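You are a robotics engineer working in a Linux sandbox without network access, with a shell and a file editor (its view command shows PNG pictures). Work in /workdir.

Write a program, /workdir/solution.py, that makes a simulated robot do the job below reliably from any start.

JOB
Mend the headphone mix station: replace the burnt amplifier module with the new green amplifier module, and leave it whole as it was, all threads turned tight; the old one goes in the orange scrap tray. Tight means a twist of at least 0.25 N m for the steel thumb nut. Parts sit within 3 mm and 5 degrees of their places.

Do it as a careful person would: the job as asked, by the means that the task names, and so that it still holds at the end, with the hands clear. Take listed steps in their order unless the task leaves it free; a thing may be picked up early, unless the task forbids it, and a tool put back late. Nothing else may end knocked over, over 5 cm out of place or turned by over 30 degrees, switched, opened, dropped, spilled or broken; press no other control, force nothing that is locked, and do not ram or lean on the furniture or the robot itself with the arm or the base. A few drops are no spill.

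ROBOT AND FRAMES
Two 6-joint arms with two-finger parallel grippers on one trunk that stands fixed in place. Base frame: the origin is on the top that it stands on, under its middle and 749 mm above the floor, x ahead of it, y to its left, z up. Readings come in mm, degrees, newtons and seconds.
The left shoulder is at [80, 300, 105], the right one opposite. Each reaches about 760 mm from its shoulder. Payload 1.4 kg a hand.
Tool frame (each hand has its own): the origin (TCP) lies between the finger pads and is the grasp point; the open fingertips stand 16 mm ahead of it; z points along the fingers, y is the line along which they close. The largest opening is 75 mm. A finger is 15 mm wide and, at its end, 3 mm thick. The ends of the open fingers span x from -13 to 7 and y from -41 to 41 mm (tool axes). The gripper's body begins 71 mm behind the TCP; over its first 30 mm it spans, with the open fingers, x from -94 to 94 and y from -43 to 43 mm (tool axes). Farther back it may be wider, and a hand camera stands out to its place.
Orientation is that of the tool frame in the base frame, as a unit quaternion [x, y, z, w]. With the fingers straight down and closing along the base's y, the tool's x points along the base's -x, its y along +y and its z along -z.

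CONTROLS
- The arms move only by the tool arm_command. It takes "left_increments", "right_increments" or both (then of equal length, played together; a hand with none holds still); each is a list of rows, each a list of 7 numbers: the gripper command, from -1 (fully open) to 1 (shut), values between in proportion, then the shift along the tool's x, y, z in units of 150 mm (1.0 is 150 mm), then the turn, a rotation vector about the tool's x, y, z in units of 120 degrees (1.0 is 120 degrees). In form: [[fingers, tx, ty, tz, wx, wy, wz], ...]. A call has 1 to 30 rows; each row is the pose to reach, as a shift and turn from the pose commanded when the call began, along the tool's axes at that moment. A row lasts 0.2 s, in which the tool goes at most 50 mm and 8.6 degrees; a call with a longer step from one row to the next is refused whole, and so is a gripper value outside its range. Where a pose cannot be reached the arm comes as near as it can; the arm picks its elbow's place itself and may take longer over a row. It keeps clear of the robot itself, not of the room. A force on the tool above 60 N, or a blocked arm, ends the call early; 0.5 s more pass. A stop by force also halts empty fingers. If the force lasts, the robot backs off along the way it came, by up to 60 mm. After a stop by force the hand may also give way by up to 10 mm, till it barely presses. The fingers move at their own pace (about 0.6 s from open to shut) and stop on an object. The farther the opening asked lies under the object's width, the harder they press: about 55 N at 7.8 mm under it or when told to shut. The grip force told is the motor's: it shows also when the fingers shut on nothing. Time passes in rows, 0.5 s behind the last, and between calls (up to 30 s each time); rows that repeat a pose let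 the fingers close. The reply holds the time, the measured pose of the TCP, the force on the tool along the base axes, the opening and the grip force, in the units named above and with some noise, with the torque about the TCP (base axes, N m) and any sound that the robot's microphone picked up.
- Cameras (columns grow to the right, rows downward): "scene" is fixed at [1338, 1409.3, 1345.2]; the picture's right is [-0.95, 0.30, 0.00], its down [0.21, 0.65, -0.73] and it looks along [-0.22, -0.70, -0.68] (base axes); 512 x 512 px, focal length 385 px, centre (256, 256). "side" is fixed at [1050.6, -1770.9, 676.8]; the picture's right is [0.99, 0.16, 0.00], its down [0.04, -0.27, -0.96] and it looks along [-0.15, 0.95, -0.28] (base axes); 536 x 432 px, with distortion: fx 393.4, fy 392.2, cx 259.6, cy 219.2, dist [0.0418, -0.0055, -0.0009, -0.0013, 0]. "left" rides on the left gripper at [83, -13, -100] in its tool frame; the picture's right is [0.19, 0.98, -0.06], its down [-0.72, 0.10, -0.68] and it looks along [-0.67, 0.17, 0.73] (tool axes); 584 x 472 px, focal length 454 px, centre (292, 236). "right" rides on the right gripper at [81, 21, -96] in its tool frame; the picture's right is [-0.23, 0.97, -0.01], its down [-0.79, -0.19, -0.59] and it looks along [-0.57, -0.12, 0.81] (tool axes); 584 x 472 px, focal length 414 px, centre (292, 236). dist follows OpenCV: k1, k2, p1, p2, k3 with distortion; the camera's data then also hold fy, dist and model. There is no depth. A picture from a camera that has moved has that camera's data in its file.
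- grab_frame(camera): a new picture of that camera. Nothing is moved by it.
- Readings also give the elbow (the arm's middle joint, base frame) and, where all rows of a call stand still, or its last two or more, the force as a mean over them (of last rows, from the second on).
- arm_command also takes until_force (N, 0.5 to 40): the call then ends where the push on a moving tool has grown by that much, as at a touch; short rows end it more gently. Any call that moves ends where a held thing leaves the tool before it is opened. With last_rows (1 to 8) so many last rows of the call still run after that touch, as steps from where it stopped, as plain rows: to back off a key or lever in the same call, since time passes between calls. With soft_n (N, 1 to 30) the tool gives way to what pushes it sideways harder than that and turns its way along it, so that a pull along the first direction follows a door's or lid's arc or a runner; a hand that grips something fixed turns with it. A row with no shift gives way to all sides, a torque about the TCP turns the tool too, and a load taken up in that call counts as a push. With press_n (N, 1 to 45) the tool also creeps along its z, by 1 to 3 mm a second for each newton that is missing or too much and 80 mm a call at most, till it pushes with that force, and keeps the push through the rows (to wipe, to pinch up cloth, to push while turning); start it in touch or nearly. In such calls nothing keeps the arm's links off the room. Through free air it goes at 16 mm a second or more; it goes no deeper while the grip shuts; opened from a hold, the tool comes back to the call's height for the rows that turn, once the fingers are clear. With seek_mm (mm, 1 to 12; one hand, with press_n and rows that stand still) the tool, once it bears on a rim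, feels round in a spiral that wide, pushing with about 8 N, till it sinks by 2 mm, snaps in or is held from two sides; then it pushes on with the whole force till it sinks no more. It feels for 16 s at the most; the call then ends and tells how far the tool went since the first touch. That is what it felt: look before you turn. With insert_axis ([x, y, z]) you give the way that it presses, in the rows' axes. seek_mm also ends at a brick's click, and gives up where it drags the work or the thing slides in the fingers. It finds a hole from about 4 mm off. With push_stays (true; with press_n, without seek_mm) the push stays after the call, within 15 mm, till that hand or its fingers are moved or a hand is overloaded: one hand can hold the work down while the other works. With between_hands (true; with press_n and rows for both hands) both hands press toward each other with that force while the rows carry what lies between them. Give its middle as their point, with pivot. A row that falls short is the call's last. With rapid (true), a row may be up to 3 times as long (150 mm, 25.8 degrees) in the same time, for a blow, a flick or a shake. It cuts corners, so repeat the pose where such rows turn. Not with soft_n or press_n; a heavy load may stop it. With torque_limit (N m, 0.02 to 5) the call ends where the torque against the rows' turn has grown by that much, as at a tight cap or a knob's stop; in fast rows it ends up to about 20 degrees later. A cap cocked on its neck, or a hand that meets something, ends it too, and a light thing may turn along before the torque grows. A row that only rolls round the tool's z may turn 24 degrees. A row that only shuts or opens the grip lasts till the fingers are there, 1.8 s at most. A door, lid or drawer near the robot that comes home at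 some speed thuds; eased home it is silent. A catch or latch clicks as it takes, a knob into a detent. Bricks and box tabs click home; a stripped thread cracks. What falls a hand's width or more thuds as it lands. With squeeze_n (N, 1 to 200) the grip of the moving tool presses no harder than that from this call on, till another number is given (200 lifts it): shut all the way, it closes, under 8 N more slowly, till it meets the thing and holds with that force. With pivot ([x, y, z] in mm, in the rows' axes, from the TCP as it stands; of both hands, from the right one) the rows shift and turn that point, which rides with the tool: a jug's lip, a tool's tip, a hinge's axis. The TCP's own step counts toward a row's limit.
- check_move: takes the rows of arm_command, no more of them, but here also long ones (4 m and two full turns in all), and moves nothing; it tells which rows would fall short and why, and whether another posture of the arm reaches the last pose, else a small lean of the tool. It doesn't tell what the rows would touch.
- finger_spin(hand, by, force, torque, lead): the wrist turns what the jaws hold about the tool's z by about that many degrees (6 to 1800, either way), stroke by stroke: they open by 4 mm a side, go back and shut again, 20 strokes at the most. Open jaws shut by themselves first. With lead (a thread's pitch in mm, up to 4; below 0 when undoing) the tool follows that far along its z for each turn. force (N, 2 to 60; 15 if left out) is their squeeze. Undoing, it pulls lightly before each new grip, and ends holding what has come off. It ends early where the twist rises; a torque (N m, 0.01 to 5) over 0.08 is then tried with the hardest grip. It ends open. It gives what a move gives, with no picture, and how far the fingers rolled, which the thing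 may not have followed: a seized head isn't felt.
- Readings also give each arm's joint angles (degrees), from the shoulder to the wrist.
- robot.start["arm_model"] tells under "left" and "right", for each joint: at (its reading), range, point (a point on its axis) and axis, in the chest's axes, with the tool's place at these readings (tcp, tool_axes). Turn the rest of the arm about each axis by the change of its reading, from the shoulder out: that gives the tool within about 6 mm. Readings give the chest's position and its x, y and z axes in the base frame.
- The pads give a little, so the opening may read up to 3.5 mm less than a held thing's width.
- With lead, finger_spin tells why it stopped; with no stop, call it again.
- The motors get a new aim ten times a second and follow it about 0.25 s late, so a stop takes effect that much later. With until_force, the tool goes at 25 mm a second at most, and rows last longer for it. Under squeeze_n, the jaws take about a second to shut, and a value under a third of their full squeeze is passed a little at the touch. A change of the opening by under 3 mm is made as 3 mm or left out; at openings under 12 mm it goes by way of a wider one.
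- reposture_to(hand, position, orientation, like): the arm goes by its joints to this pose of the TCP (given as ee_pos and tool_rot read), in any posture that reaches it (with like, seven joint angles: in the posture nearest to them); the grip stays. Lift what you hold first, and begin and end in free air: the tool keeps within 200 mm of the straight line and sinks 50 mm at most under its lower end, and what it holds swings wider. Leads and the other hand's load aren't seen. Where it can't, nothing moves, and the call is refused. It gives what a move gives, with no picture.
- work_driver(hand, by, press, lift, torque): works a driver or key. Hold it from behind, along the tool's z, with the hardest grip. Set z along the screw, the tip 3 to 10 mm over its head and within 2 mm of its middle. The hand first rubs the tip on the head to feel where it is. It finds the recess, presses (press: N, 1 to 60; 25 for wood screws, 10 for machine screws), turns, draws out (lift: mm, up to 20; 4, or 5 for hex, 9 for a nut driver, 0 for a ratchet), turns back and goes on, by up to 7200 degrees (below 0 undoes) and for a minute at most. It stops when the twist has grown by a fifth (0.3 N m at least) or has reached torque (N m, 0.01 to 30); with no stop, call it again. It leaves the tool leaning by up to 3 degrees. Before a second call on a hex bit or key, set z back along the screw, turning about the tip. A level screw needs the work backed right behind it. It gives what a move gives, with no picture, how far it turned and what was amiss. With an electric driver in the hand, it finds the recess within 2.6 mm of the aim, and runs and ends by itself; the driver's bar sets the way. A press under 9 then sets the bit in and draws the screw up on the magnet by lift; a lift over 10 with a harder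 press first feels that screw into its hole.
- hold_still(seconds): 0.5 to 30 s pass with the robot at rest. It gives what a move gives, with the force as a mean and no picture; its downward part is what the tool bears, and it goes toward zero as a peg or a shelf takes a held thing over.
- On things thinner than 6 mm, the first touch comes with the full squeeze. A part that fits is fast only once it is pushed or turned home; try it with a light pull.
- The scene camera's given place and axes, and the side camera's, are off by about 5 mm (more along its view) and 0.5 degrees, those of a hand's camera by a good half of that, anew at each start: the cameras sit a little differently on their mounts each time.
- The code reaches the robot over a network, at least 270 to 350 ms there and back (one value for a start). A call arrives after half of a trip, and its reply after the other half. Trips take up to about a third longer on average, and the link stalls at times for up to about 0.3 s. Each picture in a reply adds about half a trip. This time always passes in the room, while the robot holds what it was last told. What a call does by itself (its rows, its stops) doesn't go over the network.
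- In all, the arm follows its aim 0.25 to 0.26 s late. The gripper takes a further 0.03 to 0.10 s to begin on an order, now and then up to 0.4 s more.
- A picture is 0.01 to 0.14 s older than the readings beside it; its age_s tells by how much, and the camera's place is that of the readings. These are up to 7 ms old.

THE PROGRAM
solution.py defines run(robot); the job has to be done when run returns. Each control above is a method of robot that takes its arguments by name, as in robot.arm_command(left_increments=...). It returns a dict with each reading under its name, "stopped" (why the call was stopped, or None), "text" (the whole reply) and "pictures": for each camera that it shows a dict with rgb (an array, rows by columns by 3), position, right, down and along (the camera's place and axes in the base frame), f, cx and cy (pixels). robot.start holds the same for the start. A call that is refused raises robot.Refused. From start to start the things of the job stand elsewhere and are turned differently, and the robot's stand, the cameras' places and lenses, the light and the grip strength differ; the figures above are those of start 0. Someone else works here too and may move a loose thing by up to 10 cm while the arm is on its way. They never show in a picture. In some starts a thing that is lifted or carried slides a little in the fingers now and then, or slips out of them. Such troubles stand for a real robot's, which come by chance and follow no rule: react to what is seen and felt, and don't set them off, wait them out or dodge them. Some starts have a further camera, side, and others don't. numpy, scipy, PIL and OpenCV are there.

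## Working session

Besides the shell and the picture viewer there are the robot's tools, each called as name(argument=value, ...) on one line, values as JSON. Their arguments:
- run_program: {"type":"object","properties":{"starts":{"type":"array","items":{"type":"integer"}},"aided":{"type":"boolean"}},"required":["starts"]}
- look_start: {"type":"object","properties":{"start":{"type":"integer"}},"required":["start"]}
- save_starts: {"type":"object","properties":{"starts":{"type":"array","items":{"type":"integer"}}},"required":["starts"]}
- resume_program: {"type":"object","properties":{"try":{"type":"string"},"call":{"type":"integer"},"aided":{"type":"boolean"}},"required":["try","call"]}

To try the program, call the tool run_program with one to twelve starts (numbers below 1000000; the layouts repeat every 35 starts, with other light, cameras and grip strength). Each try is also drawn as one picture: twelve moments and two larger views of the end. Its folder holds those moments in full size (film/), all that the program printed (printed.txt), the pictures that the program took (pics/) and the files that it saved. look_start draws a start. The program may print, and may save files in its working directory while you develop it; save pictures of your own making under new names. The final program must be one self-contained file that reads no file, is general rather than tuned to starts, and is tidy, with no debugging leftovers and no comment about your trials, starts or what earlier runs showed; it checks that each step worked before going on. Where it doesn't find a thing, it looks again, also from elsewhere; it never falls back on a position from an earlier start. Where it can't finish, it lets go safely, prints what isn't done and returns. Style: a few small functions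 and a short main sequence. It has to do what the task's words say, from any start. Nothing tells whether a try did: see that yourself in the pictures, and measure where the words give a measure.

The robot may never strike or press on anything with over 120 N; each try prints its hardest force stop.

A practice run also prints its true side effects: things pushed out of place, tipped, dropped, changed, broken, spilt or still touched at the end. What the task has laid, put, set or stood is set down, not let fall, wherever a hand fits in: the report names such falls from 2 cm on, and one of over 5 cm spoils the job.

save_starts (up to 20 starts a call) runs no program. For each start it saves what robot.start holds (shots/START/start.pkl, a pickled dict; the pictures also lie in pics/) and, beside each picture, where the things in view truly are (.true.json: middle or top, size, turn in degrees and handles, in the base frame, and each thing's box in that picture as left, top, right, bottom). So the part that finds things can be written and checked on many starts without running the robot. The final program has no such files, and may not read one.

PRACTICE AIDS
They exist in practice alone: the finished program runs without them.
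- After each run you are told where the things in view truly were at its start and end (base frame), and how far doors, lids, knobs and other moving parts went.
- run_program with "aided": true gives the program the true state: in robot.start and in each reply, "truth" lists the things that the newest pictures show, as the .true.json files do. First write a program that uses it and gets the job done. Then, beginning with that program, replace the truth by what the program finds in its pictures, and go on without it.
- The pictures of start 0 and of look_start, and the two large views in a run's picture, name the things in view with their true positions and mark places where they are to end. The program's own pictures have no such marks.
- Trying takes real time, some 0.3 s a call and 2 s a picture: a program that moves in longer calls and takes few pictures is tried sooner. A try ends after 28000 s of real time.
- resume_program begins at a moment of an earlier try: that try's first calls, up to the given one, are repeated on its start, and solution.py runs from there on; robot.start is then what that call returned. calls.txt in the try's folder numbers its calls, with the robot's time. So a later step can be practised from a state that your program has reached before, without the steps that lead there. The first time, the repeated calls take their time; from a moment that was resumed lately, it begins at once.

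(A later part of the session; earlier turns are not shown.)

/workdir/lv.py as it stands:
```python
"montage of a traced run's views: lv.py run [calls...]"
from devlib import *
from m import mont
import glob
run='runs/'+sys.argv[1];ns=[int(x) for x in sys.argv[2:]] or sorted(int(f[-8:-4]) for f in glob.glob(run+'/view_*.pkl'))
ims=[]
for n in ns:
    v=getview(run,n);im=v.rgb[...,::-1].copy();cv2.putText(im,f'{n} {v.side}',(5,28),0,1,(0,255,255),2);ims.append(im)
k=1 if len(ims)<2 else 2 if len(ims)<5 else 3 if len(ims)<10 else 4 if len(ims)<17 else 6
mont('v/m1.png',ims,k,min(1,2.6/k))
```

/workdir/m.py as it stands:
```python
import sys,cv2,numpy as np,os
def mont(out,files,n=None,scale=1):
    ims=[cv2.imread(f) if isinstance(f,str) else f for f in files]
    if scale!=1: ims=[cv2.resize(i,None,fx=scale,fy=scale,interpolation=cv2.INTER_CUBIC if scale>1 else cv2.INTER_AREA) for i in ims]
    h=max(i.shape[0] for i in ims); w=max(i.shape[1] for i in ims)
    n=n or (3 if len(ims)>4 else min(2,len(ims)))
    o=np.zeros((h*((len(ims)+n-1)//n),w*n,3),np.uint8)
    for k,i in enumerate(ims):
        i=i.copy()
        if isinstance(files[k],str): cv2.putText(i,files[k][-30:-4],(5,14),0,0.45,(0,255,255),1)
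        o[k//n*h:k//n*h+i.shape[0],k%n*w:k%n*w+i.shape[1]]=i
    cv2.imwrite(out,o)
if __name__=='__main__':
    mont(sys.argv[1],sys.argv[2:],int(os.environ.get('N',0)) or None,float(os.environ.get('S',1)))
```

```bash
cd /workdir && grep -n "==" runs/039_start3/log.txt | tr '\n' ';'; sed -n '/== 1 /,/== 2 /p' runs/039_start3/log.txt | cut -c1-230; sed -n '/== 8 /,$p' runs/039_start3/log.txt | cut -c1-230
```

```text
1:== 0 find the station, the tray and the new module;18:== 1 take off the red knob;44:== 2 take off the yellow knob;70:== 3 take off the green knob;96:== 4 take off the blue knob;123:== 5 take off the white knob;148:== 6 take off the left thumb nut;214:== 7 take off the right thumb nut;280:== 8 take off the faceplate;298:== 9 put the burnt module in the scrap tray;342:== 10 plug in the new module;401:== 11 put the faceplate back;== 1 take off the red knob
61 t199 > pull_off  red knob
 61 plan_pull  red knob = right (-1.9 0.5 20.9 y165.0 t169.6) (-5.7 -4.8 14.4 y-102.4 t137.2)  cpu2
 61 t199 > take  right red knob (-1.9 0.5 20.9 y165.0 t169.6)
  65 sight right 0.87/251 [ 1.79 -1.64  0.41 -0.18 -0.06  0.15] moved [-0.06 -0.72  0.1 ]
  68 sight right 0.82/205 [-1.59 -0.42 -0.05 -0.08 -0.02 -0.21] moved [-0.19  0.24 -0.02]
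  71 check_hand right  1 6 = M0.96/25 (366.5 -203.6 42.4 y118.9 t0.3) [ -0.92   0.41  19.76 -15.17   2.28 164.33] w19.8 
 71 t220 > hold_down  left (-5.7 -4.8 14.4 y-102.4 t137.2)
  74 sight left 0.76/223 [-1.01 -3.82  1.3  -0.28  0.02  0.47] moved [-0.01  0.05  0.09]
  77 push left 26 [-69.04  33.1   87.05  27.78 -26.28  23.02] 0 0 15.80 = {'stopped': None, 'text': "t:  F[ 1.1 -0.9 25.7] w0.0 (1.8 -4.1 4.4 y156.5 t41.0) 
 77 hold_down  left (-5.7 -4.8 14.4 y-102.4 t137.2) = [-69.04  33.1   87.05  27.78 -26.28  23.02]  
 78 push right -7 [  6.63  14.65 105.76  60.7  -10.55  83.65] = {'stopped': None, 'text': "t:  F[ 1.2  2.7 -7.5] w19.8 seat[-0.12  0.81  1.07  0.43 -0.25  0.18] 
 79 push right -10 [  6.63  14.65 105.76  60.7  -10.55  83.65] = {'stopped': None, 'text': "t:  F[-0.7  2.8 -8.8] w19.8 seat[-0.15  0.75  1.25  0.28 -0.18  0.16] 
 80 push right -13 [  6.63  14.65 105.76  60.7  -10.55  83.65] = {'stopped': None, 'text': "t:  F[  0.1   3.6 -12. ] w19.8 seat[-0.2   0.67  1.65  0.28 -0.18  0.16] 
   ! 81 ['heard: pop']
 81 push right -16 [  6.63  14.65 105.76  60.7  -10.55  83.65] = {'stopped': None, 'text': "t:  F[-0.3  0.2 -1.9] w19.8 seat[-1.85 -0.38 20.77 -1.48 -0.63 -0.57] 
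 83 push left 0 [-69.04  33.1   87.05  27.78 -26.28  23.02] 0 0 15.80 = {'stopped': None, 'text': "t:  F[-1.9  6.2 -0.7] w0.0 (-6.3 -1.6 15.0 y157.4 t43.1) 
 85 check_hand right  = M0.96/25 (365.9 -204.5 79.6 y118.7 t0.6) [ -0.92   0.41  19.76 -15.17   2.28 164.33] w19.8 
 85 sight right 0.78/203 [ 0.98  1.48  0.13  0.18  0.08 -0.16] moved [ 0.22  0.03 -0.03]
85 t244 > pick_up  red knob
85 pick_up  red knob = right  
85 t244 > park  right
 85 plan_spot  right red knob (-0.9 0.4 19.8 y162.9 t169.4) = (171.9 22.2 -1.9 y176.8 t0.0) 330.00  
 89 check_hand right  = M1.00/26 (171.3 21.4 37.6 y176.8 t0.3) [ -0.92   0.41  19.76 -15.17   2.28 164.33] w19.8 
 89 t258 > set_down  right (171.9 22.2 -1.9 y176.8 t0.0)
  91 t262 > let_go  right
== 2 take off the yellow knob
== 8 take off the faceplate
361 t822 > lift_plate  faceplate
  361 plan_spot  right faceplate (0.0 26.0 19.0 y0.0 t180.0) = (283.9 -441.4 0.2 y57.7 t0.0) 330.00  
 361 plan_lift  = right (0.0 26.0 19.0 y0.0 t180.0) (283.9 -441.4 0.2 y57.7 t0.0)  
 361 t822 > take  right faceplate (0.0 26.0 19.0 y0.0 t180.0)
  364 sight right 0.95/281 [-0.74  0.08  0.16  0.16 -0.12 -0.59] moved [-0.03 -0.09 -0.02]
  367 sight right 0.93/247 [ 0.03 -0.79 -0.21 -0.06  0.01  0.06] moved [-0.08 -0.05 -0.01]
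  369 check_hand right  1 6 = M0.94/240 (294.9 -145.6 39.9 y118.1 t0.0) [-0.26 25.93 17.07  0.14 -0.09 -0.41] w29.8 
 370 push right -5 [ 45.3    1.18 119.45  59.08  -0.09 -69.93] = {'stopped': None, 'text': "t:  F[ 1.3  0.9 -3.1] w29.7 seat[ 0.77  1.24  3.28 -0.33  0.09  0.4 ] 
 371 push right -9 [ 45.3    1.18 119.45  59.08  -0.09 -69.93] = {'stopped': None, 'text': "t:  F[ 1.1 -0.5 -4.5] w29.7 seat[ 0.6   1.18  8.54 -0.5   0.14  0.24] 
 373 check_hand right  = M0.95/242 (298.7 -143.5 88.6 y117.9 t1.8) [-0.26 25.93 17.07  0.14 -0.09 -0.4 ] w29.7 
373 t839 > pick_up  faceplate
373 pick_up  faceplate = right  
373 t839 > park  right
 373 plan_spot  right faceplate (-0.3 25.9 17.1 y115.8 t179.8) = (283.9 -441.4 0.0 y57.7 t0.0) 330.00  
 375 check_hand right  = M0.96/244 (286.1 -445.8 47.8 y57.7 t1.3) [-0.26 25.93 17.07  0.14 -0.09 -0.39] w29.7 
 375 t844 > set_down  right (283.9 -441.4 0.0 y57.7 t0.0)
  377 t848 > let_go  right
== 9 put the burnt module in the scrap tray
380 t852 > scrap  burnt module
 380 t852 > pull_off  burnt module
  380 plan_pull  burnt module = right (-0.0 0.0 27.5 y-90.0 t179.9) (71.0 3.0 -15.9 y-178.2 t134.6)  cpu4
  380 t852 > take  right burnt module (-0.0 0.0 27.5 y-90.0 t179.9)
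   383 sight right 0.93/376 [ 0.06  1.33 -0.58  0.07  0.14  0.28] moved [ 0.08  0.29 -0.03]
   386 sight right 0.87/221 [ 0.74 -0.14 -0.37 -0.18 -0.19  0.13] moved [ 0.12  0.18 -0.01]
   390 check_hand right  1 6 = M1.00/43 (273.4 -157.1 10.2 y117.8 t0.6) [ -0.29  -0.54  27.76   0.23   0.58 -90.09] w29.1 
  390 t870 > hold_down  left (71.0 3.0 -15.9 y-178.2 t134.6)
   393 sight left 0.56/154 [-0.71  0.59 -1.    0.14  0.24 -0.73] moved [-0.97 -0.33 -0.48]
   396 push left 26 [-68.59  16.68 119.1   17.05 -36.34 -84.32] 0 0 15.80 = {'stopped': None, 'text': "t:  F[ 2.1  2.  23.9] w0.0 (79.5 0.6 -25.5 y-91.6 t44.3) 
  396 hold_down  left (71.0 3.0 -15.9 y-178.2 t134.6) = [-68.59  16.68 119.1   17.05 -36.34 -84.32]  
  397 push right -7 [ 35.24  10.03 114.37  55.2   -0.08   9.47] = {'stopped': None, 'text': "t:  F[ 0.9  2.4 -6.3] w29.0 seat[-0.34  0.83  1.07 -0.5  -0.31 -0.02] 
  398 push right -10 [ 35.24  10.03 114.37  55.2   -0.08   9.47] = {'stopped': None, 'text': "t:  F[ 0.5  0.8 -7.4] w29.0 seat[-0.43  0.88  1.27 -0.5  -0.31 -0.02] 
  399 push right -13 [ 35.24  10.03 114.37  55.2   -0.08   9.47] = {'stopped': None, 'text': "t:  F[ -0.5  -0.5 -11.3] w29.0 seat[-0.56  0.84  1.37 -0.5  -0.31 -0.02] 
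  400 push right -16 [ 35.24  10.03 114.37  55.2   -0.08   9.47] = {'stopped': None, 'text': "t:  F[ -0.7   1.1 -14.3] w29.0 seat[-0.83  0.76  1.86 -0.5  -0.31  0.1 ] 
  401 push right -19 [ 35.24  10.03 114.37  55.2   -0.08   9.47] = {'stopped': None, 'text': "t:  F[  0.5   0.9 -14.4] w29.0 seat[-0.78  0.85  2.06 -0.5  -0.31  0.1 ] 
   ! 402 ['heard: pop']
  402 push right -22 [ 35.24  10.03 114.37  55.2   -0.08   9.47] = {'stopped': None, 'text': "t:  F[ 1.2  1.5 -2.8] w29.0 seat[-1.11 -1.49 21.66 -2.21 -0.39  0.25] 
  404 push left 0 [-68.59  16.68 119.1   17.05 -36.34 -84.32] 0 0 15.80 = {'stopped': None, 'text': "t:  F[-0.6 -0.4 -0.9] w0.0 (70.2 4.1 -15.9 y-90.1 t45.2) 
  406 check_hand right  = M0.95/41 (273.3 -158.6 45.9 y117.5 t0.5) [ -0.29  -0.54  27.76   0.23   0.58 -90.09] w29.0 
  406 sight right 0.85/327 [-0.69  0.69 -0.09  0.12 -0.01 -0.14] moved [-0.05  0.09 -0.02]
 406 t895 > fetch  burnt module
  406 t895 > pick_up  burnt module
  406 pick_up  burnt module = right  
  406 t895 > park  right
   406 plan_spot  right burnt module (-0.3 -0.5 27.8 y-43.7 t179.4) = (134.1 -109.8 -3.4 y109.3 t0.0) 298.22  
   409 check_hand right  = M1.00/43 (135.5 -111.3 34.3 y109.5 t0.3) [ -0.29  -0.54  27.76   0.23   0.58 -90.09] w29.0 
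   409 t905 > set_down  right (134.1 -109.8 -3.4 y109.3 t0.0)
    410 t908 > let_go  right
  413 t913 > pick_up  burnt module
   413 plan_pick  burnt module = left (0.0 0.0 27.5 y0.0 t180.0)  
   413 t913 > take  left burnt module (0.0 0.0 27.5 y0.0 t180.0)
    417 locate   burnt module = True (131.7 -112.0 -0.5 y107.5 t0.8) 
    420 locate   burnt module = True (131.8 -112.6 -1.2 y107.1 t1.1) 
    423 check_hand left  1 6 = M1.00/37 (131.6 -111.4 -1.1 y106.1 t1.5) [ -0.     0.51  25.4    0.57  -0.31 -89.01] w29.1 
   425 check_hand left  = M0.97/36 (132.0 -110.1 30.8 y106.2 t0.8) [ -0.     0.51  25.4    0.57  -0.31 -89.01] w29.1 
  425 pick_up  burnt module = left  
 425 fetch  burnt module = left  
 427 locate   scrap tray = True (267.7 204.1 1.7 y12.5 t1.3) 
 429 locate   scrap tray = True (268.6 203.2 2.2 y12.1 t1.2) 
 429 t943 > set_down  left (267.8 204.1 5.7 y132.5 t1.3)
  430 t946 > let_go  left
 434 locate   burnt module = True (266.9 204.0 8.3 y133.2 t0.8) 
== 10 plug in the new module
434 t950 > push_home  new module
 434 t950 > fetch  new module
  434 t950 > pick_up  new module
   434 t950 > find  new module
    436 locate   new module = False (411.8 232.8 3.2 y-135.6 t1.4) 
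    438 locate   new module = True (409.6 232.8 1.6 y-135.2 t1.6) 
   438 plan_pick  new module = left (4.6 -0.0 29.0 y180.0 t155.0)  
   438 t960 > take  left new module (4.6 -0.0 29.0 y180.0 t155.0)
    441 locate   new module = True (410.2 233.3 2.7 y-135.3 t0.8) 
    444 locate   new module = True (410.5 232.1 2.5 y-136.0 t0.5) 
    447 check_hand left  1 6 = M0.85/64 (409.8 232.5 2.9 y-136.9 t0.7) [   5.09   -0.27   26.39  -39.17   -0.53 -174.98] w29.3 
   449 check_hand left  = M0.85/64 (408.7 232.5 39.3 y-137.1 t1.2) [   5.09   -0.27   26.39  -39.17   -0.53 -174.98] w29.3 
  449 pick_up  new module = left  cpu3
 449 fetch  new module = left  cpu3
 449 t975 > enter  left 22
   451 check_hand left  = M0.80/60 (275.7 -159.7 52.3 y117.2 t1.0) [   5.09   -0.27   26.39  -39.17   -0.53 -174.98] w29.1 
   451 sight left 0.90/266 [-0.11  2.34  1.34  0.26  0.14 -0.82] moved [ 0.05 -0.05 -0.11]
   454 check_hand left  = M0.76/57 (275.7 -157.8 25.3 y117.2 t0.1) [   5.09   -0.27   26.39  -39.16   -0.53 -174.98] w29.1 
   454 sight left 0.84/250 [-0.31  0.3   0.47  0.22  0.09 -0.04] moved [-0.06 -0.01 -0.01]
   461 check_hand left  = M0.80/60 (274.6 -157.1 19.2 y117.2 t0.3) [   5.09   -0.27   26.39  -39.16   -0.53 -174.98] w29.1 
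   461 sight left 0.80/237 [-0.13 -1.94  0.24 -0.12  0.04  0.16] moved [-0.01 -0.06 -0.  ]
  464 align  left 0 = (272.5 -152.7 35.9 y-61.3 t154.8) F[ 1.5 -1.1  1. ] w29.1 seat[ 0.27 -0.33  8.79  0.03 -0.01  0.12] 
  466 push left 22 [-63.45  39.88  72.04  47.31  -3.25   0.03] = {'stopped': None, 'text': "t:  F[-0.4 -0.3 25.4] w29.1 seat[ 2.87  0.82  1.26  0.16 -0.47  0.07] 
  467 push left 0 [-63.45  39.88  72.04  47.31  -3.25   0.03] = {'stopped': None, 'text': "t:  F[-3.4  6.7 -0.3] w29.1 seat[-3.06  2.16  5.4   0.61  0.86  0.06] 
   469 check_hand left  = M0.76/57 (273.6 -155.9 26.0 y117.1 t0.5) [   5.09   -0.27   26.39  -39.16   -0.53 -174.98] w29.1 
   469 sight left 0.82/247 [-0.21  0.6   0.43  0.02  0.06 -0.18] moved [-0.01  0.   -0.02]
   471 check_hand left  = M0.79/59 (274.2 -157.6 24.7 y117.0 t0.2) [   5.09   -0.27   26.39  -39.16   -0.53 -174.98] w29.1 
   471 sight left 0.83/246 [ 0.36  0.79 -0.33  0.01 -0.04 -0.12] moved [ 0.08  0.06 -0.01]
   473 check_hand left  = M0.76/57 (273.7 -157.7 19.9 y117.4 t0.3) [   5.09   -0.27   26.39  -39.16   -0.53 -174.98] w29.1 
   473 sight left 0.79/237 [-0.15  0.15 -0.01 -0.05  0.02  0.03] moved [-0.01  0.03  0.01]
  478 align  left 1 = (272.2 -153.6 35.9 y-61.3 t154.8) F[ 0.4  1.2 -1.2] w29.1 seat[ 0.37  0.23  9.38 -0.02 -0.24  0.05] 
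  480 push left 22 [-63.57  39.82  72.28  46.71  -3.27  -0.01] = {'stopped': None, 'text': "t:  F[-1.1  1.5 23.9] w29.1 seat[ 2.36  0.79  1.16 -0.1  -0.48  0.29] 
  481 push left 0 [-63.57  39.82  72.28  46.71  -3.27  -0.01] = {'stopped': None, 'text': "t:  F[ 0.7 -1.   0.3] w29.1 seat[-3.45  2.23  6.18  0.53  1.14  0.  ] 
   483 check_hand left  = M0.79/59 (274.6 -157.0 24.4 y117.3 t0.4) [   5.09   -0.27   26.39  -39.16   -0.52 -174.97] w29.1 
   483 sight left 0.82/242 [ 0.01 -1.41  0.56  0.04  0.02  0.07] moved [-0.03 -0.09 -0.02]
   485 check_hand left  = M0.79/59 (275.7 -157.0 24.6 y117.2 t0.2) [   5.08   -0.27   26.39  -39.16   -0.52 -174.97] w29.1 
   485 sight left 0.82/243 [-0.12 -1.09 -0.25  0.02  0.03  0.12] moved [-0.01 -0.1   0.  ]
   488 check_hand left  = M0.77/58 (275.0 -157.0 20.4 y117.0 t0.2) [   5.08   -0.27   26.39  -39.16   -0.52 -174.97] w29.1 
   488 sight left 0.81/240 [ 0.21  1.75 -0.03  0.06 -0.02 -0.21] moved [ 0.04  0.14 -0.01]
  489 align  left 2 = (273.7 -151.9 35.9 y-61.4 t154.8) F[ 1.2 -0.9  0.3] w29.1 seat[-0.12 -1.52  8.79  0.03  0.1   0.09] 
  491 push left 22 [-63.18  39.89  72.07  47.09  -3.13   0.19] = {'stopped': None, 'text': "t:  F[-1.9  3.3 23.6] w29.0 seat[ 3.19 -2.89  0.57 -0.25 -1.02  0.2 ] 
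  492 push left 0 [-63.18  39.89  72.07  47.09  -3.13   0.19] = {'stopped': None, 'text': "t:  F[ 1.  -2.6  2. ] w29.0 seat[-4.11 -1.32  6.67  0.32  0.88  0.35] 
   494 check_hand left  = M0.79/59 (275.4 -154.9 22.5 y117.1 t0.4) [   5.08   -0.27   26.39  -39.16   -0.52 -174.97] w29.0 
   494 sight left 0.83/247 [ 0.06  0.54  0.44  0.01  0.07 -0.11] moved [ 0.07  0.03 -0.01]
   496 check_hand left  = M0.76/57 (272.8 -156.9 21.9 y117.0 t0.3) [   5.08   -0.27   26.39  -39.16   -0.52 -174.97] w29.0 
   496 sight left 0.80/238 [-0.19  0.39 -0.41 -0.02  0.01  0.03] moved [-0.04  0.06  0.02]
   503 check_hand left  = M0.75/56 (272.3 -157.4 20.0 y117.0 t0.1) [   5.08   -0.27   26.4   -39.16   -0.52 -174.97] w29.0 
   503 sight left 0.81/243 [ 0.28  0.43  0.27  0.03  0.02 -0.03] moved [ 0.08  0.03 -0.  ]
  503 align  left 3 = (270.6 -152.3 35.9 y-61.4 t154.8) F[ 2.3 -3.6  0.1] w29.0 seat[ 0.59  1.49 10.24  0.03  0.09 -0.11] 
   ! 505 ['heard: snap']
  505 push left 22 [-63.65  39.37  72.78  47.26  -3.61  -0.11] = {'stopped': None, 'text': "t:  F[ 0.9  0.4 23.3] w29.0 seat[ 7.28  0.29 -3.53 -0.19 -1.42  0.15] 
  506 push left 0 [-63.65  39.37  72.78  47.26  -3.61  -0.11] = {'stopped': None, 'text': "t:  F[-0.4  2.2 -0.2] w29.0 seat[ 2.19  0.97  0.82  0.26 -0.26  0.31] 
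 506 enter  left 22 = [-63.65  39.37  72.78  47.26  -3.61  -0.11]  
 507 push left 32 [-63.65  39.37  72.78  47.26  -3.61  -0.11] = {'stopped': None, 'text': "t:  F[ 0.6  1.2 30. ] w29.0 seat[10.78 -1.23 -9.03 -0.51 -2.67  0.21] 
 508 push left 0 [-63.65  39.37  72.78  47.26  -3.61  -0.11] = {'stopped': None, 'text': "t:  F[-2.5  3.4 -1.8] w29.0 seat[ 2.07  0.88  0.93  0.23 -0.4   0.31] 
 508 t1058 > let_go  left
  512 sight left 0.90/294 [ 0.21  0.07  0.31  0.12  0.06 -0.07] moved [ 0.12 -0.04 -0.02]
 512 seat_error  left new module = [0.26 0.9 ]  
== 11 put the faceplate back
512 t1062 > lay_plate  faceplate
 512 t1062 > fetch  faceplate
  512 t1062 > pick_up  faceplate
   512 plan_pick  faceplate = right (0.0 26.0 19.0 y0.0 t180.0)  
   512 t1062 > take  right faceplate (0.0 26.0 19.0 y0.0 t180.0)
    516 locate   faceplate = True (291.4 -449.6 -0.3 y56.7 t0.5) 
    519 locate   faceplate = True (290.9 -449.0 -0.1 y56.7 t0.3) 
    522 check_hand right  1 6 = M0.96/243 (290.3 -447.4 0.2 y56.6 t0.3) [-0.43 25.92 17.11  0.09 -0.14  0.16] w29.7 
   524 check_hand right  = M0.95/241 (292.2 -449.9 46.9 y56.6 t1.3) [-0.43 25.91 17.11  0.09 -0.14  0.16] w29.7 
  524 pick_up  faceplate = right  
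 524 fetch  faceplate = right  
 524 t1085 > enter  right 3
   526 check_hand right  = M0.94/240 (297.7 -147.3 88.4 y116.9 t1.5) [-0.43 25.91 17.11  0.08 -0.14  0.18] w29.7 
   530 check_hand right  = M0.94/239 (296.9 -146.8 69.6 y117.3 t0.8) [-0.43 25.91 17.1   0.08 -0.14  0.18] w29.7 
   537 check_hand right  = M0.93/237 (299.4 -145.6 64.7 y117.2 t1.0) [-0.42 25.91 17.1   0.08 -0.14  0.19] w29.7 
  539 align  right 0 = (272.8 -158.3 56.6 y175.5 t179.8) F[ 1.5  2.4 -2.9] w29.7 seat[ 0.06 -0.45 22.42 -0.16 -0.19 -0.18] cpu4
  541 push right 3 [ 45.61   1.02 119.79  57.3    1.11 -70.24] = {'stopped': None, 'text': "t:  F[-2.  -0.1 13.3] w29.7 seat[ 0.36 -8.61 15.92 -3.35  0.18  0.17] 
  542 push right 0 [ 45.61   1.02 119.79  57.3    1.11 -70.24] = {'stopped': None, 'text': "t:  F[-1.5 -0.7  6.3] w29.7 seat[  0.23 -12.07  16.64  -4.23   0.36   0.02] 
   544 check_hand right  = M0.93/237 (302.5 -144.9 75.6 y117.2 t2.2) [-0.43 25.91 17.1   0.08 -0.14  0.2 ] w29.7 
   548 check_hand right  = M0.94/238 (295.0 -148.4 66.3 y117.2 t0.2) [-0.43 25.91 17.1   0.08 -0.13  0.2 ] w29.7 
   555 check_hand right  = M0.94/238 (300.1 -148.6 68.5 y117.0 t1.8) [-0.43 25.9  17.1   0.07 -0.13  0.21] w29.7 
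  560 align  right 1 = (272.5 -159.8 56.6 y176.0 t179.8) F[ 0.2  0.1 -2.4] w29.7 seat[-3.51  0.16 24.62 -0.44  0.81  0.06] cpu4
  562 push right 3 [ 45.13   0.54 120.25  57.23   0.96 -70.47] = {'stopped': None, 'text': "t:  F[-2.1  0.1 12.9] w29.7 seat[-2.76 -9.02 15.78 -3.5   0.21 -0.16] 
  563 push right 0 [ 45.13   0.54 120.25  57.23   0.96 -70.47] = {'stopped': None, 'text': "t:  F[-0.3  1.2  7.3] w29.7 seat[ -2.44 -10.83  16.63  -4.02   0.45  -0.  ] 
   565 check_hand right  = M0.93/237 (303.9 -146.0 77.2 y117.0 t2.4) [-0.43 25.9  17.1   0.07 -0.13  0.22] w29.7 
   568 check_hand right  = M0.94/238 (297.8 -144.6 67.7 y117.0 t0.5) [-0.43 25.9  17.1   0.07 -0.12  0.22] w29.7 
   575 check_hand right  = M0.93/236 (300.1 -146.3 66.3 y117.2 t1.4) [-0.43 25.9  17.1   0.07 -0.12  0.23] w29.7 
  580 align  right 2 = (274.7 -157.2 56.6 y-178.8 t179.9) F[-1.3 -1.9 -3.1] w29.7 seat[ 0.81 -5.74 26.39 -1.13 -0.1   0.19] cpu4
  582 push right 3 [ 45.24   1.06 119.68  56.86   0.76 -70.25] = {'stopped': None, 'text': "t:  F[-1.3  1.  13.1] w29.7 seat[ -0.85 -13.65  15.96  -4.01   0.18  -0.44] 
  583 push right 0 [ 45.24   1.06 119.68  56.86   0.76 -70.25] = {'stopped': None, 'text': "t:  F[-2.8 -1.4  4.6] w29.7 seat[ -1.75 -14.92  16.79  -4.27   0.43  -0.28] 
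   585 check_hand right  = M0.95/250 (305.9 -142.7 72.9 y117.3 t1.9) [-0.15 25.96 22.94 -0.45  0.89  0.14] w29.6 
   592 check_hand right  = M0.95/250 (295.1 -145.3 67.7 y117.1 t0.4) [-0.15 25.96 22.94 -0.45  0.89  0.14] w29.6 
   599 check_hand right  = M0.95/250 (299.4 -143.1 68.3 y117.1 t1.5) [-0.15 25.96 22.94 -0.45  0.89  0.14] w29.6 
  604 align  right 3 = (270.1 -157.7 62.4 y171.0 t179.0) F[ 1.4  0.9 -0.8] w29.6 seat[-1.32  0.96 22.25 -0.36  0.86 -0.03] cpu4
  606 push right 3 [ 46.65   0.15 119.51  58.23   2.39 -69.07] = {'stopped': None, 'text': "t:  F[-1.1 -1.7 12.9] w29.6 seat[ 1.21 -8.38 16.01 -3.62  0.42  0.1 ] 
  607 push right 0 [ 46.65   0.15 119.51  58.23   2.39 -69.07] = {'stopped': None, 'text': "t:  F[-2.1 -1.2  4. ] w29.6 seat[ -0.5  -11.14  16.5   -4.19   0.5   -0.15] 
   609 check_hand right  = M0.94/248 (301.9 -144.3 78.4 y117.1 t2.6) [-0.15 25.96 22.94 -0.45  0.9   0.13] w29.6 
   616 check_hand right  = M0.94/248 (298.5 -147.1 68.8 y117.1 t0.6) [-0.16 25.96 22.94 -0.44  0.91  0.13] w29.6 
   623 check_hand right  = M0.94/247 (300.1 -150.6 65.7 y117.1 t1.3) [-0.16 25.96 22.94 -0.44  0.91  0.13] w29.6 
  628 align  right 4 = (274.5 -160.5 62.4 y168.6 t179.0) F[-1.  -0.6 -3.1] w29.6 seat[-3.09 -5.6  27.13 -0.91  0.15 -0.01] cpu4
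  630 push right 3 [ 45.58   0.37 119.23  58.32   2.01 -70.03] = {'stopped': None, 'text': "t:  F[-2.   0.3 12.5] w29.6 seat[-4.62 -8.59 16.02 -3.02  0.2  -0.15] 
  631 push right 0 [ 45.58   0.37 119.23  58.32   2.01 -70.03] = {'stopped': None, 'text': "t:  F[-1.8 -0.8  3.7] w29.6 seat[ -4.79 -13.19  16.65  -4.1    0.53  -0.04] 
   633 check_hand right  = M0.93/245 (306.2 -147.3 76.8 y117.1 t2.6) [-0.16 25.96 22.94 -0.43  0.92  0.12] w29.6 
   637 check_hand right  = M0.93/244 (296.3 -142.4 67.8 y117.4 t0.6) [-0.17 25.97 22.94 -0.43  0.93  0.12] w29.6 
   641 check_hand right  = M0.94/246 (295.9 -142.5 61.5 y117.2 t0.2) [-0.17 25.97 22.94 -0.43  0.93  0.12] w29.6 
  641 align  right 5 = (273.0 -154.8 62.4 y166.0 t179.0) F[-0.8 -1.3 -2.8] w29.6 seat[ 3.19 -1.78 22.04 -0.06 -0.15  0.11] cpu4
  643 push right 3 [ 46.59   1.14 118.5   58.38   2.3  -69.02] = {'stopped': None, 'text': "t:  F[-1.3  0.1 13.1] w29.6 seat[  0.6  -10.89  16.23  -2.94   0.49  -0.3 ] 
  644 push right 0 [ 46.59   1.14 118.5   58.38   2.3  -69.02] = {'stopped': None, 'text': "t:  F[-1.5 -0.1  4. ] w29.6 seat[ -0.14 -14.56  17.05  -3.81   0.67  -0.13] 
   646 check_hand right  = M0.95/250 (304.3 -142.2 76.7 y117.1 t2.4) [-0.13 25.91 23.11 -0.17  1.37  0.15] w29.6 
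   653 check_hand right  = M0.96/251 (296.1 -149.7 71.6 y117.1 t1.3) [-0.13 25.91 23.11 -0.17  1.37  0.15] w29.6 
   660 check_hand right  = M0.95/249 (295.8 -152.8 61.3 y117.0 t1.4) [-0.13 25.91 23.11 -0.17  1.37  0.16] w29.6 
  665 align  right 6 = (270.0 -160.5 62.6 y131.0 t178.6) F[-0.9 -0.4 -4.1] w29.6 seat[-2.39 -3.3  29.54 -1.77  0.56  0.08] cpu4
  667 push right 3 [ 46.57  -0.08 119.81  58.05   2.95 -69.06] = {'stopped': None, 'text': "t:  F[-1.8  0.1 12.8] w29.6 seat[ -1.67 -10.84  15.82  -4.39   0.33  -0.2 ] 
  668 push right 0 [ 46.57  -0.08 119.81  58.05   2.95 -69.06] = {'stopped': None, 'text': "t:  F[0.  0.7 3.4] w29.6 seat[ -1.85 -11.48  16.51  -4.59   0.48  -0.04] 
   670 check_hand right  = M0.95/249 (301.4 -146.7 77.0 y117.2 t2.4) [-0.13 25.91 23.11 -0.16  1.37  0.15] w29.6 
   677 check_hand right  = M0.95/250 (302.8 -142.2 71.5 y117.3 t1.3) [-0.14 25.91 23.11 -0.16  1.38  0.15] w29.6 
   684 check_hand right  = M0.95/249 (303.2 -147.4 67.2 y117.1 t1.5) [-0.14 25.91 23.11 -0.16  1.39  0.16] w29.6 
  689 align  right 7 = (276.7 -158.1 62.6 y130.2 t178.6) F[ 0.6  1.6 -1.5] w29.6 seat[-1.24 -7.3  24.77 -0.63 -0.15 -0.14] cpu4
  691 push right 3 [ 45.95   1.57 118.12  58.58   2.68 -69.77] = {'stopped': None, 'text': "t:  F[-2.7  1.7 14.8] w29.6 seat[ -3.73 -13.03  16.19  -3.01   0.4   -0.16] 
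  692 push right 0 [ 45.95   1.57 118.12  58.58   2.68 -69.77] = {'stopped': None, 'text': "t:  F[-0.8 -0.6  4.4] w29.6 seat[ -2.96 -17.44  17.    -4.04   0.63  -0.05] 
   694 check_hand right  = M0.92/241 (309.8 -144.2 77.1 y117.0 t2.6) [-0.14 25.91 23.11 -0.16  1.4   0.16] w29.6 
   700 check_hand right  = M0.90/237 (294.0 -142.9 69.1 y117.2 t0.7) [-0.15 25.9  23.11 -0.16  1.4   0.16] w29.6 
   707 check_hand right  = M0.93/244 (295.2 -145.4 63.8 y117.1 t1.2) [-0.15 25.9  23.11 -0.15  1.41  0.16] w29.6 
  712 align  right 8 = (269.6 -155.2 62.6 y129.5 t178.6) F[-1.  -1.7 -3.9] w29.6 seat[ 5.4  -2.37 23.82 -0.33 -0.    0.11] cpu4
  714 push right 3 [ 47.46   0.29 119.31  58.24   2.28 -68.26] = {'stopped': None, 'text': "t:  F[0.2 0.2 5.8] w29.8 seat[ 2.28  0.92  1.52 -1.47  0.43  0.22] 
  715 push right 0 [ 47.46   0.29 119.31  58.24   2.28 -68.26] = {'stopped': None, 'text': "t:  F[ 0.7  0.1 -1.8] w29.6 seat[ 1.38  0.03  2.52 -1.68  0.57  0.13] 
 715 enter  right 3 = [ 47.46   0.29 119.31  58.24   2.28 -68.26]  cpu35
 715 t1360 > let_go  right
```

```bash
cd /workdir && sed -n '/== 3 /,$p' runs/039_start5/log.txt | cut -c1-230; echo; tail -22 runs/039_start9/log.txt | cut -c1-230; echo;  sed -n '/== 10 /,$p' runs/039_start2/log.txt | cut -c1-230
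```

```text
== 3 take off the green knob
131 t340 > pull_off  green knob
 131 plan_pull  green knob = right (-0.0 0.0 20.0 y-90.0 t180.0) (65.8 7.2 13.4 y156.0 t127.7)  cpu2
 131 t340 > take  right green knob (-0.0 0.0 20.0 y-90.0 t180.0)
  134 sight right 0.93/358 [ 0.31  1.1   0.44  0.26 -0.05 -0.02] moved [ 0.04 -0.02 -0.  ]
  137 sight right 0.87/269 [ 0.37 -0.55 -0.39 -0.54 -0.29  0.08] moved [-0.4   0.16 -0.01]
  140 check_hand right  1 6 = M1.00/46 (368.3 -207.5 49.2 y59.8 t0.5) [  0.11   0.73  17.44  -0.31  -0.46 -90.22] w21.9 
 140 t354 > hold_down  left (65.8 7.2 13.4 y156.0 t127.7)
  143 sight left 0.82/282 [ 0.42  0.15 -1.52  0.2   0.06 -0.06] moved [ 0.07 -0.   -0.02]
  146 push left 26 [-44.46  41.36  74.97  23.96  43.02   3.16] 0 0 15.80 = {'stopped': 'stopped in row 6  F[-1.1  1.3  0.6] w0.0 (61.9 6.5 14.3 y-117.7 t53.7) 
  146 x hold_down: the station cannot be held down
 146 x pull_off: the station cannot be held down

 318 stroke  right right thumb nut 545 335 23 = {'stopped': None, 'text': "t:  F[ 4.7 -1.  -0.4] w36.7 seat[  1.75   1.61   4.49   0.21  -0.26 -25.16] j6 0.27 
 319 sight right 0.93/162 [ 0.39  0.02 -0.12 -0.04 -0.05 -0.  ] moved [0.04 0.02 0.  ]
 321 stroke  right right thumb nut 335 545 14 = {'stopped': None, 'text': "t:  F[3.9 0.5 1.6] w24.6 seat[  -0.51    0.33    5.59   -0.49    0.27 -175.63] j6 -0.86 
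 322 push right -4 [ 12.21   1.46 117.56  61.67   1.27 -97.99] = {'stopped': None, 'text': "t:  F[ 1.5 -1.4 -5.3] w24.6 seat[  -0.24   -0.21    5.78   -0.52    0.03 -175.47] 
 323 push right 0 [ 12.21   1.46 117.56  61.67   1.27 -97.99] = {'stopped': None, 'text': "t:  F[-0.1  0.3  0.4] w24.6 seat[  -0.38    0.36    5.38   -0.52    0.03 -175.47] 
 324 stroke  right right thumb nut 545 335 23 = {'stopped': None, 'text': "t:  F[4.3 0.2 0.9] w36.7 seat[  1.81   1.7    6.24   0.42  -0.11 -25.24] j6 0.31 
 325 sight right 0.93/162 [ 0.03  0.41 -0.27  0.03 -0.08  0.01] moved [-0.01  0.05  0.01]
 327 stroke  right right thumb nut 335 545 14 = {'stopped': None, 'text': "t:  F[-0.5 -0.6  0.2] w23.5 seat[  -0.62    0.14    6.17   -0.92   -0.05 -175.47] j6 -0.51 
 328 push right -4 [ 12.07   1.61 117.24  62.08   1.02 -98.28] = {'stopped': None, 'text': "t:  F[-1.  -0.7 -6.5] w23.5 seat[  -1.24   -0.55    6.75   -0.96   -0.29 -175.47] 
 329 push right 0 [ 12.07   1.61 117.24  62.08   1.02 -98.28] = {'stopped': None, 'text': "t:  F[-0.9  1.1 -0.2] w23.5 seat[  -0.59    0.35    5.88   -1.02    0.11 -175.72] 
 330 stroke  right right thumb nut 545 335 23 = {'stopped': None, 'text': "t:  F[3.2 0.4 1.5] w36.4 seat[  1.47   1.33   6.7    0.32  -0.17 -24.99] j6 0.48 
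 331 sight right 0.93/166 [-0.01 -0.03  0.07 -0.01 -0.04  0.09] moved [0.   0.02 0.01]
 332 stroke  right right thumb nut 335 545 14 = {'stopped': None, 'text': "t:  F[ 0.2  1.1 -0.7] w24.9 seat[   0.15    0.52    6.27   -0.84    0.46 -175.6 ] j6 -0.53 
 333 push right -4 [ 11.94   1.38 117.44  61.79   1.03 -98.33] = {'stopped': None, 'text': "t:  F[-0.7  0.3 -2.9] w24.9 seat[  -0.61    0.84   11.7    -0.8     0.71 -175.51] 
 334 push right -7 [ 11.94   1.38 117.44  61.79   1.03 -98.33] = {'stopped': None, 'text': "t:  F[ 0.3  0.1 -2.4] w24.9 seat[  -0.19    1.2    15.62   -0.51    1.8  -175.74] 
 336 check_hand right  1 6 = M1.00/40 (340.7 -292.4 67.2 y109.2 t1.2) [ 0.57 -0.02 20.95  0.05 -0.1  -0.  ] w24.9 
336 unscrew  right thumb nut = M1.00/40 (340.7 -292.4 67.2 y109.2 t1.2)  
336 t767 > pick_up  right thumb nut
336 pick_up  right thumb nut = right  
336 t767 > park  right
 336 plan_spot  right right thumb nut (0.6 -0.0 21.0 y56.2 t179.9) = (357.9 -465.6 -5.5 y80.0 t0.0) 297.87  
 337 x park: the right arm was stopped: stopped in row 11 (right hand): the held thing left the tool; the commanded pose is now the measured one

== 10 plug in the new module
444 t985 > push_home  new module
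 444 t985 > fetch  new module
  444 t985 > pick_up  new module
   444 t985 > find  new module
    447 locate   new module = True (422.9 160.6 -3.5 y70.7 t1.3) 
   447 plan_pick  new module = left (0.0 0.0 27.5 y0.0 t180.0)  
   447 t995 > take  left new module (0.0 0.0 27.5 y0.0 t180.0)
    451 locate   new module = True (421.2 161.7 -2.8 y70.2 t1.7) 
    454 locate   new module = True (421.5 160.0 -2.2 y70.1 t1.7) 
    457 check_hand left  1 6 = M0.90/76 (423.0 159.2 -2.7 y69.5 t2.0) [  -1.35   -0.35   26.65   -0.01   -1.47 -179.64] w28.9 
   459 check_hand left  = M0.87/73 (423.9 159.0 34.1 y69.5 t2.0) [  -1.35   -0.35   26.65   -0.01   -1.47 -179.64] w28.9 
  459 pick_up  new module = left  
 459 fetch  new module = left  
 459 t1017 > enter  left 22
   461 check_hand left  = M0.87/73 (245.7 -31.8 48.8 y87.8 t0.6) [  -1.35   -0.35   26.65   -0.01   -1.47 -179.64] w28.9 
   461 sight left 0.88/192 [ 1.64 -0.65  1.3   0.17  0.23  0.15] moved [0.2  0.02 0.  ]
   463 check_hand left  = M0.88/74 (245.9 -30.7 27.5 y87.0 t0.7) [  -1.34   -0.22   26.76    1.29   -1.93 -178.75] w28.9 
   463 sight left 0.90/185 [-0.64  0.63 -0.07  0.1   0.18 -0.05] moved [0.06 0.1  0.01]
   470 check_hand left  = M0.90/76 (248.1 -31.0 21.3 y88.1 t0.4) [  -1.34   -0.22   26.76    1.29   -1.93 -178.75] w28.9 
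   470 sight left 0.91/182 [-0.04 -0.19  0.39 -0.09  0.1   0.04] moved [0.05 0.01 0.  ]
  474 align  left 0 = (246.3 -31.5 37.9 y155.6 t178.5) F[ 0.8 -0.6 -1. ] w28.9 seat[-0.38 -0.13  8.91 -0.07 -0.08 -0.14] 
  476 push left 22 [-62.3   34.24  79.23  70.05   0.27  27.22] = {'stopped': None, 'text': "t:  F[-1.7  0.5 24.9] w28.9 seat[-1.42  2.91  2.05  0.66  0.52 -0.  ] 
  477 push left 0 [-62.3   34.24  79.23  70.05   0.27  27.22] = {'stopped': None, 'text': "t:  F[-2.5  3.8 -0.3] w28.9 seat[-0.17  1.09  4.16  0.25  0.44  0.01] 
   479 check_hand left  = M0.89/75 (246.8 -32.1 28.9 y88.1 t0.6) [  -1.34   -0.22   26.76    1.29   -1.93 -178.75] w28.9 
   479 sight left 0.87/177 [0.63 0.03 0.38 0.1  0.08 0.01] moved [ 0.11  0.02 -0.  ]
   482 check_hand left  = M0.36/30 (245.5 -31.0 25.9 y88.1 t0.1) [  -1.34   -0.22   26.76    1.29   -1.93 -178.75] w28.9 
   482 sight left 0.87/174 [-0.98  0.64  0.28  0.06  0.23 -0.17] moved [ 0.01  0.06 -0.01]
   489 check_hand left  = M0.35/29 (245.3 -30.4 24.4 y88.1 t0.4) [  -1.34   -0.22   26.76    1.29   -1.93 -178.75] w28.9 
   489 sight left 0.89/178 [-0.28  0.73 -0.73  0.13 -0.02 -0.07] moved [0.   0.05 0.  ]
  494 align  left 1 = (245.5 -32.1 37.9 y155.6 t178.5) F[-0.7  1.5 19.2] w28.9 seat[-1.08  0.05 13.63 -0.14  0.17 -0.16] 
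  496 push left 22 [-62.66  34.07  79.61  69.73   0.25  27.18] = {'stopped': None, 'text': "t:  F[-0.8  0.3 39.7] w28.9 seat[ 0.58  2.6   6.95  0.12 -0.22 -0.08] 
  497 push left 0 [-62.66  34.07  79.61  69.73   0.25  27.18] = {'stopped': None, 'text': "t:  F[-1.7 -1.6 16.9] w28.9 seat[-1.11  0.23 13.73 -0.55  0.9  -0.16] 
   499 check_hand left  = M0.55/49 (242.6 -21.3 22.6 y84.8 t6.9) [  -1.34   -0.22   26.76    1.29   -1.93 -178.75] w28.9 
   499 sight left 0.90/180 [-0.12  0.04 -0.16  0.11 -0.07  0.07] moved [-0.11 -0.03  0.01]
   502 check_hand left  = M0.62/55 (246.1 -22.0 20.1 y85.8 t3.6) [  -1.34   -0.22   26.76    1.29   -1.93 -178.75] w28.9 
   502 sight left 0.90/180 [ 0.08 -1.06 -0.3   0.01 -0.02  0.1 ] moved [-0.03 -0.16  0.01]
   509 check_hand left  = M0.56/50 (245.6 -22.1 19.5 y85.9 t2.8) [  -1.34   -0.22   26.76    1.29   -1.93 -178.75] w28.9 
   509 sight left 0.89/177 [-0.01 -0.39 -0.69 -0.13 -0.16  0.02] moved [-0.05 -0.04  0.  ]
  514 align  left 2 = (247.8 -31.5 37.9 y155.6 t178.5) F[-3.9 -3.2 28. ] w28.9 seat[ 0.45  0.59 11.58  0.23  0.07  0.27] 
   ! 516 ['heard: snap']
  516 push left 22 [-62.4   34.08  79.77  69.78   0.31  27.04] = {'stopped': None, 'text': "t:  F[-4.9 -0.4 44.9] w28.9 seat[-3.02  3.38 -0.25  0.86  0.72  0.08] 
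  517 push left 0 [-62.4   34.08  79.77  69.78   0.31  27.04] = {'stopped': None, 'text': "t:  F[-4.1 -0.4 21.1] w28.9 seat[-4.45  0.31  6.67  0.04  1.66  0.17] 
   519 check_hand left  = M0.66/58 (242.5 -24.7 16.5 y83.3 t9.4) [  -8.1    -1.41   29.54   -5.31  -13.41 -173.17] w28.9 
   519 sight left 0.89/170 [ 0.1  -0.81 -0.46 -0.17 -0.03 -0.03] moved [ 0.04 -0.06 -0.01]
   526 check_hand left  = M0.84/74 (247.9 -30.1 15.6 y92.8 t1.7) [  -4.57    0.91   32.67   -4.68  -10.26 -177.82] w28.9 
   526 x align: the station is not where it was
  526 x enter: the station is not where it was
 526 x push_home: the station is not where it was
```

```bash
cd /workdir && python lv.py 039_start2 479 482 499 526 && tail -5 runs/039_start5/calls.txt | cut -c1-400; ls runs/039_start5 | head -30; ls runs/039_start5/film
```

```text
142 361.6 s arm_command
143 361.9 s grab_frame
144 363.5 s arm_command
145 365.3 s arm_command
146 367.4 s arm_command
calls.txt
ck00.pkl
ck01.pkl
ck02.pkl
ck03.pkl
ckfail.pkl
film
film.png
log.txt
pics
printed.txt
solution.py
view_0001.pkl
view_0002.pkl
view_0005.pkl
view_0008.pkl
view_0011.pkl
view_0015.pkl
view_0019.pkl
view_0021.pkl
view_0025.pkl
view_0028.pkl
view_0031.pkl
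view_0034.pkl
view_0036.pkl
view_0039.pkl
view_0042.pkl
view_0046.pkl
view_0048.pkl
view_0050.pkl
00_0s.png
01_19s.png
02_43s.png
03_59s.png
04_79s.png
05_99s.png
06_136s.png
07_167s.png
08_215s.png
09_253s.png
10_323s.png
11_368s.png
```

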